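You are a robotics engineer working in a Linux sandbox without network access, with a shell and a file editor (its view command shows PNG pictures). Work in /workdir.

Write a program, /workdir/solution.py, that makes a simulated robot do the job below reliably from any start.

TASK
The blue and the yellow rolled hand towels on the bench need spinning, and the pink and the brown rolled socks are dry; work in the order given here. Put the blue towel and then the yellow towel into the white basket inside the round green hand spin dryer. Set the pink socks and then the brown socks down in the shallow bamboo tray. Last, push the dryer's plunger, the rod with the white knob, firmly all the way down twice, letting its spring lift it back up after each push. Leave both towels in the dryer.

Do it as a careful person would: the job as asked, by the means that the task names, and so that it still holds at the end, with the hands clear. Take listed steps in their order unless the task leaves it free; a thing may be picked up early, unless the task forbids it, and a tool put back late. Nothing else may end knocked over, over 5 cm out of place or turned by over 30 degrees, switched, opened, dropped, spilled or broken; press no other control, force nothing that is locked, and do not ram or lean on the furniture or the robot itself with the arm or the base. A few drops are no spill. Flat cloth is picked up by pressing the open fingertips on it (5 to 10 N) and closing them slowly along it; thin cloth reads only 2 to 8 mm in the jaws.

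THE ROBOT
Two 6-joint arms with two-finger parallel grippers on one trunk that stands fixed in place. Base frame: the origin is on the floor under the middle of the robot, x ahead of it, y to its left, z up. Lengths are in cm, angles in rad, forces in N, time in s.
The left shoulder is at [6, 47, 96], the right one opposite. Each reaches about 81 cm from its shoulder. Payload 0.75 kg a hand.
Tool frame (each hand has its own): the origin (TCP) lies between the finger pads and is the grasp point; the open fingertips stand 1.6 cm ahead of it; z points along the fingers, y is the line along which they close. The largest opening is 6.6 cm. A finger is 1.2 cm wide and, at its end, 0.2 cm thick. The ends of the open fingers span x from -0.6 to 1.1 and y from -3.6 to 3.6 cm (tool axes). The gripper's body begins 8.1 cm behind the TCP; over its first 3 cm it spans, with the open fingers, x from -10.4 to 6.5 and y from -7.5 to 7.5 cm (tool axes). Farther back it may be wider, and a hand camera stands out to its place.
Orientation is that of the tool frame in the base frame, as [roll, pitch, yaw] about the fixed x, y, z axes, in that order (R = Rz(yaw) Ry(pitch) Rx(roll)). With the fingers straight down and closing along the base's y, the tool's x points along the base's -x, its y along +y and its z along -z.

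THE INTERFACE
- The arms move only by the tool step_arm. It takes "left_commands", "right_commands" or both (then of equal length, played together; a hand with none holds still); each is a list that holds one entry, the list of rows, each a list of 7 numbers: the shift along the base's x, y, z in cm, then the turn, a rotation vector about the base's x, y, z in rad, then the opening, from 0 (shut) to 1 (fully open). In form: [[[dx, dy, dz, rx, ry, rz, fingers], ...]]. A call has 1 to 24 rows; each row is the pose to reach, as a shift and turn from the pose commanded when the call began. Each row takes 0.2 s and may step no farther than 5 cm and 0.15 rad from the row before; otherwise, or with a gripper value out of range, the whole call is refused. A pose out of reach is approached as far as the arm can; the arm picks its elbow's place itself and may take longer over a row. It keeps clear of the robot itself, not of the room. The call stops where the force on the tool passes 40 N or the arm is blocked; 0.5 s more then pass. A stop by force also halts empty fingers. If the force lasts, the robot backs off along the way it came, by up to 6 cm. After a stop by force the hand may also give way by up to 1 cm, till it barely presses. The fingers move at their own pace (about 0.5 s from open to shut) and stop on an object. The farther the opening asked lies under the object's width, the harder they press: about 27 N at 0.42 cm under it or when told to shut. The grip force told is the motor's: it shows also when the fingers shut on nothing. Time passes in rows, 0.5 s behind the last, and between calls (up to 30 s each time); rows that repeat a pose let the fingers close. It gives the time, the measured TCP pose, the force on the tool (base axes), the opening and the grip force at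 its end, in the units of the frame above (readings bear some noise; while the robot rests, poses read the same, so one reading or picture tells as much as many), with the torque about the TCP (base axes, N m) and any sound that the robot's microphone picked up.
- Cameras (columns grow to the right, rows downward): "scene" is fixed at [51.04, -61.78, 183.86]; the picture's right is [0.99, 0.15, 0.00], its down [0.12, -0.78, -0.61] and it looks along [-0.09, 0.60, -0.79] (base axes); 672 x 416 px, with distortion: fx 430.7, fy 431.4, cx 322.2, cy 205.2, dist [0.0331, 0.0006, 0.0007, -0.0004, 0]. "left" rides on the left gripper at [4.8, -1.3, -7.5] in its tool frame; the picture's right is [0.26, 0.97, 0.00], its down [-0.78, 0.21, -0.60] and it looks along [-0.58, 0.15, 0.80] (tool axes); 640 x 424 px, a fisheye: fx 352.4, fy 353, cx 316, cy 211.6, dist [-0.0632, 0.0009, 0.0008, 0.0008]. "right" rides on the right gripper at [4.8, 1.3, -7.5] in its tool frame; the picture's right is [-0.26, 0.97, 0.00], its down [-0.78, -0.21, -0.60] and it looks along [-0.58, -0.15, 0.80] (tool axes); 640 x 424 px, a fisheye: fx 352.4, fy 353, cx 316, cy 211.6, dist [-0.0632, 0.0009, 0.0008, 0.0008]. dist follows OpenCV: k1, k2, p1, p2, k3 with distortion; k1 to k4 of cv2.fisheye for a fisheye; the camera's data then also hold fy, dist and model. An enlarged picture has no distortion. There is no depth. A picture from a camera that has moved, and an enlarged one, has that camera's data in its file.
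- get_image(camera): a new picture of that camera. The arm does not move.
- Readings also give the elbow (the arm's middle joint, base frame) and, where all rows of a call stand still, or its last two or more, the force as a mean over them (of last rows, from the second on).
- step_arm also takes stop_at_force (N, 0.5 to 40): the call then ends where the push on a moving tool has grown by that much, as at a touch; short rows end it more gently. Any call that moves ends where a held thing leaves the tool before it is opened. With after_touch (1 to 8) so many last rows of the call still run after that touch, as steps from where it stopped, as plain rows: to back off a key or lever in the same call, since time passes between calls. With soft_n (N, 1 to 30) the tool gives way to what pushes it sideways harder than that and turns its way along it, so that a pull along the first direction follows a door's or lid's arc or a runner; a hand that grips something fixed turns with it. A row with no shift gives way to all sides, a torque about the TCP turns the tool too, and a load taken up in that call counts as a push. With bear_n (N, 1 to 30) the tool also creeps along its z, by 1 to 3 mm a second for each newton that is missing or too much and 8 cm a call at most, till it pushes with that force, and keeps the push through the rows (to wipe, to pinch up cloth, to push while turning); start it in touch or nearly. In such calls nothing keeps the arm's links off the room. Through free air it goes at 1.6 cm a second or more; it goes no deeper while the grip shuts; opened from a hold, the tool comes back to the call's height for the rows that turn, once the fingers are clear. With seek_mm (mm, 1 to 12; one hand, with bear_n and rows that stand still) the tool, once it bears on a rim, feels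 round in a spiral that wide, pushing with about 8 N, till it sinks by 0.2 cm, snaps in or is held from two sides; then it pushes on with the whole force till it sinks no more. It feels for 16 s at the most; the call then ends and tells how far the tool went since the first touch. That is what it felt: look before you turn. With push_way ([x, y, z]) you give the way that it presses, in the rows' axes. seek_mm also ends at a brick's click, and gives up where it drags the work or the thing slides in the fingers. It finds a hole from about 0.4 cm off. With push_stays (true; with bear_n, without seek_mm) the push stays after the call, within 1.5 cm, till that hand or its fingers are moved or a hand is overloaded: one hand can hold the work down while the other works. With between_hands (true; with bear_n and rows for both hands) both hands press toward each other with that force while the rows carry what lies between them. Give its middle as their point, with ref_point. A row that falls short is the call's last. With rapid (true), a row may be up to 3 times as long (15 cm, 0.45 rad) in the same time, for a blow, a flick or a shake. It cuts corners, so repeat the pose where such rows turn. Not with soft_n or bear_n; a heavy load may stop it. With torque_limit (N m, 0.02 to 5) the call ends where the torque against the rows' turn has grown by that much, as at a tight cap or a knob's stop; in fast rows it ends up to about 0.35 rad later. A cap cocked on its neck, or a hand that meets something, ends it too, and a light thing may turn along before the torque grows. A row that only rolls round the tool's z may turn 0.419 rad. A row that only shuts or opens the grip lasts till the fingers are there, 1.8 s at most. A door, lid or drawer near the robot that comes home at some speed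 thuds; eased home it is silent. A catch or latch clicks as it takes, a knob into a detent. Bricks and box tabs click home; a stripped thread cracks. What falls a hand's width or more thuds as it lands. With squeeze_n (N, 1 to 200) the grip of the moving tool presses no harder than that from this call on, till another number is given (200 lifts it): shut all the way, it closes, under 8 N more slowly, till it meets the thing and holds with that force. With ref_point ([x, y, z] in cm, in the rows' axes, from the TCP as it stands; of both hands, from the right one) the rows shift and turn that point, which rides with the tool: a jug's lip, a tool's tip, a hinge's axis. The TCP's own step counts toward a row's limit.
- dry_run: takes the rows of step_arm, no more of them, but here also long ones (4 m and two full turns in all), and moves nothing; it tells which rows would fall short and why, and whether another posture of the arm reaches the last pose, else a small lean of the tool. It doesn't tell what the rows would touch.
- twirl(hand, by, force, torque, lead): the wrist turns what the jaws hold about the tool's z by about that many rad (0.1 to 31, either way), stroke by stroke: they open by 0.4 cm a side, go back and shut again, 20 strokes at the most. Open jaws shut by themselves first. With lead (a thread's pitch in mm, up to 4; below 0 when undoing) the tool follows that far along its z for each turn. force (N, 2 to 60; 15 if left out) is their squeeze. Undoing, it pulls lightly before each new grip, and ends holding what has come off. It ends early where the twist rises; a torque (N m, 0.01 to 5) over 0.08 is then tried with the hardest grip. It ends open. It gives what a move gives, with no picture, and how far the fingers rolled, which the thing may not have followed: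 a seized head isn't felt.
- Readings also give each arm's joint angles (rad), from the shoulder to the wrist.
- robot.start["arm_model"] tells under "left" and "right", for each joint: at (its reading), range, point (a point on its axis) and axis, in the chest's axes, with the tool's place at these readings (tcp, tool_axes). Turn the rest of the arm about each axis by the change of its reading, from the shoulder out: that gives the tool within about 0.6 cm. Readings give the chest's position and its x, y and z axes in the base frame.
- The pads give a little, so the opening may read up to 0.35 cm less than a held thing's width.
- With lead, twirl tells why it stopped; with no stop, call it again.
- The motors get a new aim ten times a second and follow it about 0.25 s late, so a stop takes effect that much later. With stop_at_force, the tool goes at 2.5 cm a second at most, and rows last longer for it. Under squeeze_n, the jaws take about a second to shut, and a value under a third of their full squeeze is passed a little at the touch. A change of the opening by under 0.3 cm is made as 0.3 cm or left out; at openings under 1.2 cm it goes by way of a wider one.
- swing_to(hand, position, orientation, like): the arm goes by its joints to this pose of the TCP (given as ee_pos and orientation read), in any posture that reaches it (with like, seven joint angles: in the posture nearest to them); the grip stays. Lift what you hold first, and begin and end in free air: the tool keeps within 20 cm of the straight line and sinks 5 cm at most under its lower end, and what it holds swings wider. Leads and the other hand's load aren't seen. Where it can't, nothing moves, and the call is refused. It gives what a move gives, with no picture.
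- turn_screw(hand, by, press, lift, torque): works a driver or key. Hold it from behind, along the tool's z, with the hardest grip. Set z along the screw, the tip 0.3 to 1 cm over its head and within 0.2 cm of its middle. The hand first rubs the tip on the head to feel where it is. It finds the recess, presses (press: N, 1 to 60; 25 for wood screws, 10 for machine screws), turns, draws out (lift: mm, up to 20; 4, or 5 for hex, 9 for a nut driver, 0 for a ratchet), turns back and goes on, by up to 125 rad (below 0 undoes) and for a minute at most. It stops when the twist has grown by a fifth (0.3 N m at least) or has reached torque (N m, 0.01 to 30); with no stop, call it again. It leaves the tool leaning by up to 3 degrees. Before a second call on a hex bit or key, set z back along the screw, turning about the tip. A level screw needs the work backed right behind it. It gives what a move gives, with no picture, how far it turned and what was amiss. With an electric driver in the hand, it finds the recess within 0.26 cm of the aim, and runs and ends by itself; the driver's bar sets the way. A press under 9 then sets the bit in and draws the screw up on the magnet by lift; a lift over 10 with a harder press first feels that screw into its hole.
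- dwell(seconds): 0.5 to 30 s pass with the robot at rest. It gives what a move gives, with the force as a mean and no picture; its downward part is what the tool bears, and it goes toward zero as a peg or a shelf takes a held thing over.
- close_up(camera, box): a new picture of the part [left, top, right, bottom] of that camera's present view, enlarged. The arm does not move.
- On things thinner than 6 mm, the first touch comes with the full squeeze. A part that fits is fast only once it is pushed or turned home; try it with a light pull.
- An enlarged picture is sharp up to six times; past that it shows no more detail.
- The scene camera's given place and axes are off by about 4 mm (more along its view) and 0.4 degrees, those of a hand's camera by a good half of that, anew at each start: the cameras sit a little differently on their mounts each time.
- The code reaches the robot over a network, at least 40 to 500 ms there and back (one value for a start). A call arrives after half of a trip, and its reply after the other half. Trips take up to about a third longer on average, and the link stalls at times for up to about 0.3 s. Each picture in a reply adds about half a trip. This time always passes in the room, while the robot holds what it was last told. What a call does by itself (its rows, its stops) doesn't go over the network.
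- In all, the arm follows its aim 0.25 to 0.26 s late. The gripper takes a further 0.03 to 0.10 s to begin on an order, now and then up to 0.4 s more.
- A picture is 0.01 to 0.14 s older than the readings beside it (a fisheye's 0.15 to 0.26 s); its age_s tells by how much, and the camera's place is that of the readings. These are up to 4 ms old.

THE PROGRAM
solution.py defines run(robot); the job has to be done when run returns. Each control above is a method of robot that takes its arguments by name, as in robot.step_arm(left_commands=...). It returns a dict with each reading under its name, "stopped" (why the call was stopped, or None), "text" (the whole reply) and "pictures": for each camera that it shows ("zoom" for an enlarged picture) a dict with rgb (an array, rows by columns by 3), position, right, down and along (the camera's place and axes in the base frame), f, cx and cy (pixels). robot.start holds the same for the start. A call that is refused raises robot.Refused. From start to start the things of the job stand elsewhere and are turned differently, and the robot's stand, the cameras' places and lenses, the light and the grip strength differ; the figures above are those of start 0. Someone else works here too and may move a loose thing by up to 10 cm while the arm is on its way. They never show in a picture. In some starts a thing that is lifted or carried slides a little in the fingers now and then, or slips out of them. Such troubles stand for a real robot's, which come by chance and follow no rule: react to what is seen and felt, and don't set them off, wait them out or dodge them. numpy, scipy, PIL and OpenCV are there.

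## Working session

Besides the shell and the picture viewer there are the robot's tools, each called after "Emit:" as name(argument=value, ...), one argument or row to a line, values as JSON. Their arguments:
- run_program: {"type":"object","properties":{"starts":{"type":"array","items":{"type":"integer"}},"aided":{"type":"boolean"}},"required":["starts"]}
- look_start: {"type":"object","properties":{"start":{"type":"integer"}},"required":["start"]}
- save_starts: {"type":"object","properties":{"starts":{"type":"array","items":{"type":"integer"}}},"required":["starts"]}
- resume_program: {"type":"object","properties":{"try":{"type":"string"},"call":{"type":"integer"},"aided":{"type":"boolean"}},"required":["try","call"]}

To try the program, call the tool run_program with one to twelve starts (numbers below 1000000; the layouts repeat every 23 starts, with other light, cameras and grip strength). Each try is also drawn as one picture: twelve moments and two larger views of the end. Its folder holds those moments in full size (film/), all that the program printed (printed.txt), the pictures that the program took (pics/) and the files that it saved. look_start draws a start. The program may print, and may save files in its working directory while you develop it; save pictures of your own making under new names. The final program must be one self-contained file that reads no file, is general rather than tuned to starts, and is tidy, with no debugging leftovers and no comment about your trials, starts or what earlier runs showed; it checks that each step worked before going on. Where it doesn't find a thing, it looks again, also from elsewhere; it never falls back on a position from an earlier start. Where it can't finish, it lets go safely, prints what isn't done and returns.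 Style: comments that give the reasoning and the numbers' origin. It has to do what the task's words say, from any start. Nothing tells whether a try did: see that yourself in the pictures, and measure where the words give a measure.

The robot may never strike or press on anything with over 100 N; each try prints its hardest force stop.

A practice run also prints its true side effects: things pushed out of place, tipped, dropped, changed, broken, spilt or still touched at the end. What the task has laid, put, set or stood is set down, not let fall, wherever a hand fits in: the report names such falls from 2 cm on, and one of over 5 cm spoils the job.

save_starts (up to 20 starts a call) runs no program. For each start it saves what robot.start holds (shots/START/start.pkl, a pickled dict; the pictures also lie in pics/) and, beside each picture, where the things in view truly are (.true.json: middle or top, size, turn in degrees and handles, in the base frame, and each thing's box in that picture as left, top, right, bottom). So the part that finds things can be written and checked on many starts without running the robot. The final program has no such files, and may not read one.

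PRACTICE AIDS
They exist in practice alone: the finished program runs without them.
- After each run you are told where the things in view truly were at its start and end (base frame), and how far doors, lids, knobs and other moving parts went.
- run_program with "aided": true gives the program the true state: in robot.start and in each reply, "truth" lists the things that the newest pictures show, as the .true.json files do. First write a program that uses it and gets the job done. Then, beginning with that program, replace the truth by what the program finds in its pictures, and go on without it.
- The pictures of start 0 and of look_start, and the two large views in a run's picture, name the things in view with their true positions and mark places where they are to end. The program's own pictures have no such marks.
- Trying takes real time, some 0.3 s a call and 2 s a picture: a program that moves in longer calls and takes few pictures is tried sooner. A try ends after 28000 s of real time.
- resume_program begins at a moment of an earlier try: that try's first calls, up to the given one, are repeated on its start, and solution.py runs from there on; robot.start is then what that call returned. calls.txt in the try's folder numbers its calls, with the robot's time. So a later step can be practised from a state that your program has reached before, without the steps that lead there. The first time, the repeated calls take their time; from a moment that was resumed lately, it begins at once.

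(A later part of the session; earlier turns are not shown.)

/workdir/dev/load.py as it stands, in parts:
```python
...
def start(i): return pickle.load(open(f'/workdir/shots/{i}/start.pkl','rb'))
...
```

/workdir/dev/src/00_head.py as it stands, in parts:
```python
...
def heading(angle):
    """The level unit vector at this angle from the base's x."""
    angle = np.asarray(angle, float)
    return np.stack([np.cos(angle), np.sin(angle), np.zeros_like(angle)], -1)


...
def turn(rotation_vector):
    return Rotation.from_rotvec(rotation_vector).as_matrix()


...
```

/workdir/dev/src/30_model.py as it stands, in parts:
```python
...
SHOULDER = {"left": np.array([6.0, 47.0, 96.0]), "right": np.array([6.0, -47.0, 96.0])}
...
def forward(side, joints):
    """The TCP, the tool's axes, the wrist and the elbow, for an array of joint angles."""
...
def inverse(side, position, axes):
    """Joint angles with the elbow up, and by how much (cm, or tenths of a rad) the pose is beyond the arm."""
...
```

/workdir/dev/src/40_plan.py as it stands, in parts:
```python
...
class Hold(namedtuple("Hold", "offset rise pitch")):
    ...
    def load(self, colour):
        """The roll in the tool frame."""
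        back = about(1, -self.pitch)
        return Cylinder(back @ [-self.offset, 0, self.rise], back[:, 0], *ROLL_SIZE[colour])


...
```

```bash
cd /workdir/dev; cat > t9.py <<'E'
from load import *
L=pickle.load(open('../runs/006_start20/lag.pkl','rb'))
A=np.array([l['aim'] for l in L]);Q=np.array([l['q'] for l in L]);P=np.array([l['prev'] for l in L])
W=np.zeros_like(Q); w=np.zeros(6)
for i in range(len(Q)):
    w=np.clip(w+(Q[i]-P[i])/0.004,-1,1); W[i]=w
ok=np.abs(Q-P)>0.012
tcp,ax,wr,el=forward('left',Q); out=heading(Q[:,0]); r=lambda p:((p-SHOULDER['left'])*out).sum(1)
pa,Ra,_,_=forward('left',A)
def res(p,full=False):
    q=inverse('left',pa+p[:3],Ra@turn(p[3:6]))[0]
    m=W*p[6:12]; m[:,1]+=p[12]*r(wr)/50+p[13]; m[:,2]+=p[14]; m[:,4]+=p[15]*(r(tcp)-r(wr))/20
    e=(q-Q-m)
    if full: return q-Q,e
    return (e*ok*np.where(Q[:,2:3]<.7,.4,1)).ravel()
s=least_squares(res,np.zeros(16),loss='soft_l1',f_scale=.003); np.set_printoptions(precision=4); print(s.x)
lag,e=res(s.x,True); np.set_printoptions(precision=0)
for i in range(len(Q)): print(np.round(Q[i],1).tolist(),W[i],lag[i]*1000,e[i]*1000*ok[i])
print(start(20)['left_ee_pos'],start(20)['left_orientation'])
for i in range(23,30): print(start(i)['left_ee_pos'],start(i)['left_orientation'],start(i)['right_ee_pos'],start(i)['right_orientation'])
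E
python3 t9.py
```

```text
[-0.0944 -0.0282  0.2948  0.0009 -0.0125  0.0024  0.0033  0.0191  0.0075  0.0051  0.0055  0.0029 -0.0246 -0.0011 -0.0056 -0.0043]
[-0.5, 0.1, 1.6, -0.0, 1.3, -0.0] [-1.  1.  1.  0. -1. -1.] [-4.  3. -1. -1. -9.  1.] [-1.  3. -3. -0. -3.  0.]
[-0.5, 0.1, 1.6, 0.0, 1.3, 0.0] [-1. -1.  1.  1.  1.  1.] [ -5. -38.   3.   4.   1.   3.] [-2.  0.  1. -1. -4.  0.]
[-0.5, 0.1, 1.7, -0.1, 1.2, 0.0] [ 1. -1.  1. -1. -1.  1.] [  5. -24.   0.  -9.  -4.   6.] [ 2.  0. -2. -4.  2.  0.]
[-0.5, 0.1, 1.7, -0.1, 1.2, 0.1] [ 1. -1.  1. -1. -1.  1.] [  3.  -8. -16.  -2.   2.   2.] [-0.  0. -0.  0.  0. -1.]
[-0.5, 0.1, 1.7, 0.0, 1.3, -0.0] [-1. -1.  0.  1.  1. -1.] [ -6. -30.  -6.   4.   8.  -8.] [-3.  0. -0. -1.  3. -5.]
[-0.5, 0.1, 1.7, 0.0, 1.3, 0.1] [ 1.  1. -0.  1.  1.  1.] [-2. -1. -9.  1. -0.  0.] [-5.  1. -0. -0. -0. -3.]
[-0.6, 0.1, 1.6, -0.0, 1.3, 0.0] [-1. -1. -1. -1. -1. -1.] [ -3. -35. -19.  -9.  -4.   0.] [ 1.  3. -6. -4.  3.  0.]
[-0.6, 0.5, 1.0, 0.4, 1.2, 1.0] [-1.  1. -1.  1. -1.  1.] [ -4.  -4. -14.   4.  -5.   5.] [-1.  3. -1. -1.  2.  2.]
[-0.6, 0.5, 1.1, 0.3, 1.2, 1.1] [-1.  1.  1. -1.  1.  1.] [-4. -5.  2. -1.  5.  4.] [-1.  1.  0.  4.  1.  1.]
[-0.6, 0.5, 1.1, 0.4, 1.2, 1.0] [-1. -1.  1.  1. -1. -1.] [ -3. -45. -12.   3.  -5.   0.] [ 1.  0. -0. -2.  0.  3.]
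[-0.6, 0.5, 1.1, 0.4, 1.2, 1.0] [ 1.  0.  1. -1. -1. -1.] [  3.   3. -26.  -2.   8.  -0.] [-1.  0. -0.  3.  0.  0.]
[-0.6, 0.5, 1.1, 0.4, 1.2, 1.0] [-1.  1.  0.  1. -1.  1.] [-3. -1. -9. 12. -8.  2.] [ 0.  5. -0.  7. -0. -0.]
[-0.6, 0.5, 1.0, 0.3, 1.2, 1.0] [ 1.  1. -1. -1.  1. -1.] [  4. -18. -16.  -6.  -0.  -0.] [ 1. -0. -3. -1. -0.  0.]
[-0.6, 0.5, 1.0, 0.4, 1.2, 1.0] [-1. -1. -1.  1.  1. -1.] [ -6. -49.  -8.   7.   1.   1.] [-2. -4.  0.  2. -2.  0.]
[-0.7, 0.8, 0.5, -0.3, 1.0, 1.5] [-1.  1. -1. -1. -1.  1.] [ -1.  -8. -13. -13.  -7.   8.] [ 2.  0.  1. -8.  1.  5.]
[-0.6, 0.8, 0.5, -0.3, 1.0, 1.5] [ 1.  1. -0.  1. -1.  1.] [ -1. -12.  13.   7. -13.  -3.] [-5. -3.  0.  2. -4. -6.]
[-0.6, 0.8, 0.5, -0.3, 1.0, 1.5] [ 1.  1. -1.  1.  1. -1.] [  2. -16. -17.   0.  10.  -4.] [-0. -0. -4. -5.  8. -1.]
[-0.7, 0.8, 0.5, -0.4, 1.0, 1.6] [-1.  1.  1. -1. -1.  1.] [ -5. -23. -38.  -3.  17.  -7.] [ -1.  -0. -40.   2.   0. -10.]
[-0.7, 0.8, 0.5, -0.3, 1.1, 1.6] [-1.  1.  1.  1.  1. -1.] [ -5. -26. -15.   4.   9.  -8.] [-2. -0. -0. -1.  6. -0.]
[-0.7, 0.8, 0.5, -0.3, 1.1, 1.5] [ 1. -1. -1.  1.  1. -1.] [  1. -63.   5.  -3.  -5.   0.] [ -2. -16.  18.  -8.  -8.   3.]
[-0.6, 0.8, 0.5, -0.4, 1.1, 1.4] [ 1.  1. -1. -1. -1. -1.] [  5. -23.  23. -19. -19.   8.] [  2. -15.   0. -14. -10.  11.]
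[-0.9, 0.3, 1.1, 0.8, 1.5, -0.5] [-1. -1.  1.  1.  1. -1.] [ -2. -44.   4.   8.   5.  -3.] [ 1. -1.  2.  3.  0. -0.]
[-0.9, 0.3, 1.1, 0.8, 1.4, -0.5] [ 1. -1. -1. -1. -1.  1.] [  3. -44. -13.  -3.  -8.   2.] [-0. -2.  1.  2. -1. -1.]
[-0.9, 0.3, 1.1, 0.8, 1.5, -0.5] [-1. -1. -1.  1.  1. -1.] [ -2. -40. -11.  10.   9.  -2.] [1. 0. 0. 5. 4. 1.]
[-0.9, 0.3, 1.2, 0.8, 1.5, -0.5] [ 1. -1.  1. -1. -1.  1.] [ 4. -7.  1. -1. -7.  5.] [ 0.  0. -0.  4. -1.  2.]
[-0.9, 0.3, 1.1, 0.8, 1.5, -0.6] [-1.  1. -1. -1. -0. -1.] [-4. -7. -4.  4. -7. -8.] [-0. -3.  9.  9. -0. -5.]
[-1.0, 0.4, 1.1, 0.8, 1.5, -0.5] [-1.  1. -1.  1.  0.  1.] [ -2. -10.   1.  10.  -7.  -1.] [ 1. -5. 15.  5. -0. -4.]
[-0.9, 0.4, 1.1, 0.8, 1.5, -0.5] [ 1.  1. -1. -1.  1. -1.] [  2. -43. -10.  -1.   4.  -1.] [-1. -0.  3.  4. -0.  2.]
[-0.4, -0.2, 2.0, -0.3, 1.1, -1.5] [ 1. -1.  1. -1. -1. -1.] [  4. -33.   3. -10.  -5.  -4.] [ 0.  2.  2. -5.  2. -1.]
[-0.4, -0.2, 2.0, -0.3, 1.2, -1.6] [ 1. -1. -1. -1.  1. -1.] [  4.  -7. -12.  -9.   2.   1.] [ 1.  0.  0. -4. -2.  4.]
[-0.4, -0.2, 2.0, -0.3, 1.1, -1.6] [ 1. -1. -1. -1. -1. -0.] [  2. -36. -10.  -4.  -8.   5.] [-0. -1.  0.  0. -1.  0.]
[-0.4, -0.2, 2.0, -0.3, 1.2, -1.6] [-1. -1.  1. -1.  1. -1.] [ -9. -28.  -3.  -1.   9.  -6.] [-6.  7. -5.  0.  5. -4.]
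[-0.4, -0.2, 2.0, -0.2, 1.2, -1.6] [1. 1. 1. 1. 1. 1.] [-1. -2.  6.  5.  5. -1.] [-4. -5.  4. -0. -0. -4.]
[-0.4, -0.2, 2.0, -0.3, 1.1, -1.6] [ 1.  1. -1. -1. -1. -0.] [  0.   1. -18.  -4.  -4.  -6.] [-3. -3. -5.  1.  3. -0.]
[-0.4, -0.2, 2.0, -0.3, 1.1, -1.5] [-1.  1. -1. -1. -1.  1.] [ -4.  -6. -14.  -4.  -2.   7.] [-1. -0. -0.  0.  0.  4.]
[-0.5, 0.8, 0.5, 0.0, 0.7, -1.0] [-1.  1. -1.  1. -1.  1.] [ -2.  14. -54.   6.   4.   8.] [  1.  23. -41.   1.  14.   5.]
[-0.5, 0.8, 0.5, 0.0, 0.7, -1.0] [-1.  1. -1. -1. -1.  1.] [ -2. -18. -17.  -9.  -6.  17.] [ 1. -0. -3. -4.  4. 14.]
[-0.6, 0.8, 0.4, -0.0, 0.7, -1.0] [-1.  1. -1. -1.  1.  1.] [ -2. -19.  -2.  -9. -10.   9.] [  1.  -0.  11.  -4. -12.   0.]
[-0.5, 0.8, 0.5, -0.0, 0.7, -1.0] [ 0.  1.  1.  1. -1. -1.] [  2. -33.  17.   4. -21.  -2.] [ 0. -0. 15. -1. -0.  1.]
[-0.5, 0.8, 0.5, 0.1, 0.7, -1.0] [ 1.  1. -1.  1.  1.  1.] [  4.  -4. -13.   4.  -2.   4.] [ 1.  5. -0. -1. -4.  0.]
[-0.5, 0.9, 0.5, -0.0, 0.7, -1.0] [ 1.  1.  1. -1. -1.  1.] [  4. -16.  24.  -2. -24.   4.] [  1.  -7.  22.   3. -15.   1.]
[-0.5, 0.9, 0.5, -0.0, 0.7, -1.0] [-1.  1.  1. -1. -0.  1.] [ -1. -43.  16. -10. -14.  10.] [ 2. -0.  0. -0. -0.  8.]
[-0.6, 0.7, 0.5, -0.0, 1.7, -0.0] [-1. -1.  1. -0.  1.  1.] [ -2. -42. -16.   1.  19.   6.] [ 1.  3. -0.  0. 15.  3.]
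[-0.6, 0.7, 0.5, -0.1, 1.7, -0.0] [-1.  1.  1. -1.  1. -1.] [-5. -3. -3. -2.  6. -4.] [-2.  0. -5.  3.  1. -1.]
[-0.6, 0.7, 0.5, -0.0, 1.7, -0.0] [-1.  1. -1.  1. -1. -1.] [  1.  -4. -12.   1. -10.   0.] [ 0.  0.  1. -0. -3.  3.]
[-0.6, 0.6, 0.6, -0.0, 1.7, 0.0] [ 1. -1.  1.  1.  1.  1.] [  2. -43. -12.   0.  10.   4.] [ -1.   3. -14.  -5.   6.   1.]
[-0.6, 0.6, 0.5, -0.0, 1.7, 0.0] [ 1. -1. -1. -1. -0.  1.] [  3. -41. -17.  -6.   7.   1.] [-0.  4. -4. -1.  0. -2.]
[-0.6, 0.7, 0.5, -0.0, 1.6, 0.0] [-1.  1. -1.  1. -1.  1.] [ -1.   5. -29.   1.  -4.   2.] [  2.  12. -16.  -4.   3.  -0.]
[-0.6, 0.6, 0.5, 0.0, 1.6, 0.0] [-1. -1. -1.  1. -1. -1.] [ -5. -49.  -3.   0.  -4.  -3.] [-1. -4. 10. -5.  0. -0.]
[30.02, 47.04, 115.83] [-3.14, -0.007, 3.14]
[30.06, 46.95, 115.86] [3.14, -0.004, 3.142] [30.07, -46.97, 115.8] [3.14, -0.007, 3.138]
[30.02, 46.97, 115.84] [-3.142, -0.005, -3.142] [30.04, -47.01, 115.86] [-3.14, -0.005, -3.14]
[30.03, 47.0, 115.81] [3.141, -0.009, 3.138] [30.03, -47.03, 115.85] [-3.14, -0.005, -3.14]
[30.07, 47.05, 115.85] [-3.14, -0.005, 3.14] [30.09, -47.02, 115.83] [3.14, -0.005, 3.136]
[30.08, 46.97, 115.8] [3.14, -0.007, 3.142] [30.07, -46.96, 115.82] [-3.142, -0.007, 3.14]
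[30.03, 46.99, 115.83] [3.142, -0.005, -3.14] [30.04, -46.97, 115.81] [3.14, -0.007, -3.138]
[30.07, 46.97, 115.82] [3.14, -0.007, -3.14] [30.05, -47.01, 115.85] [-3.14, -0.005, -3.138]
```

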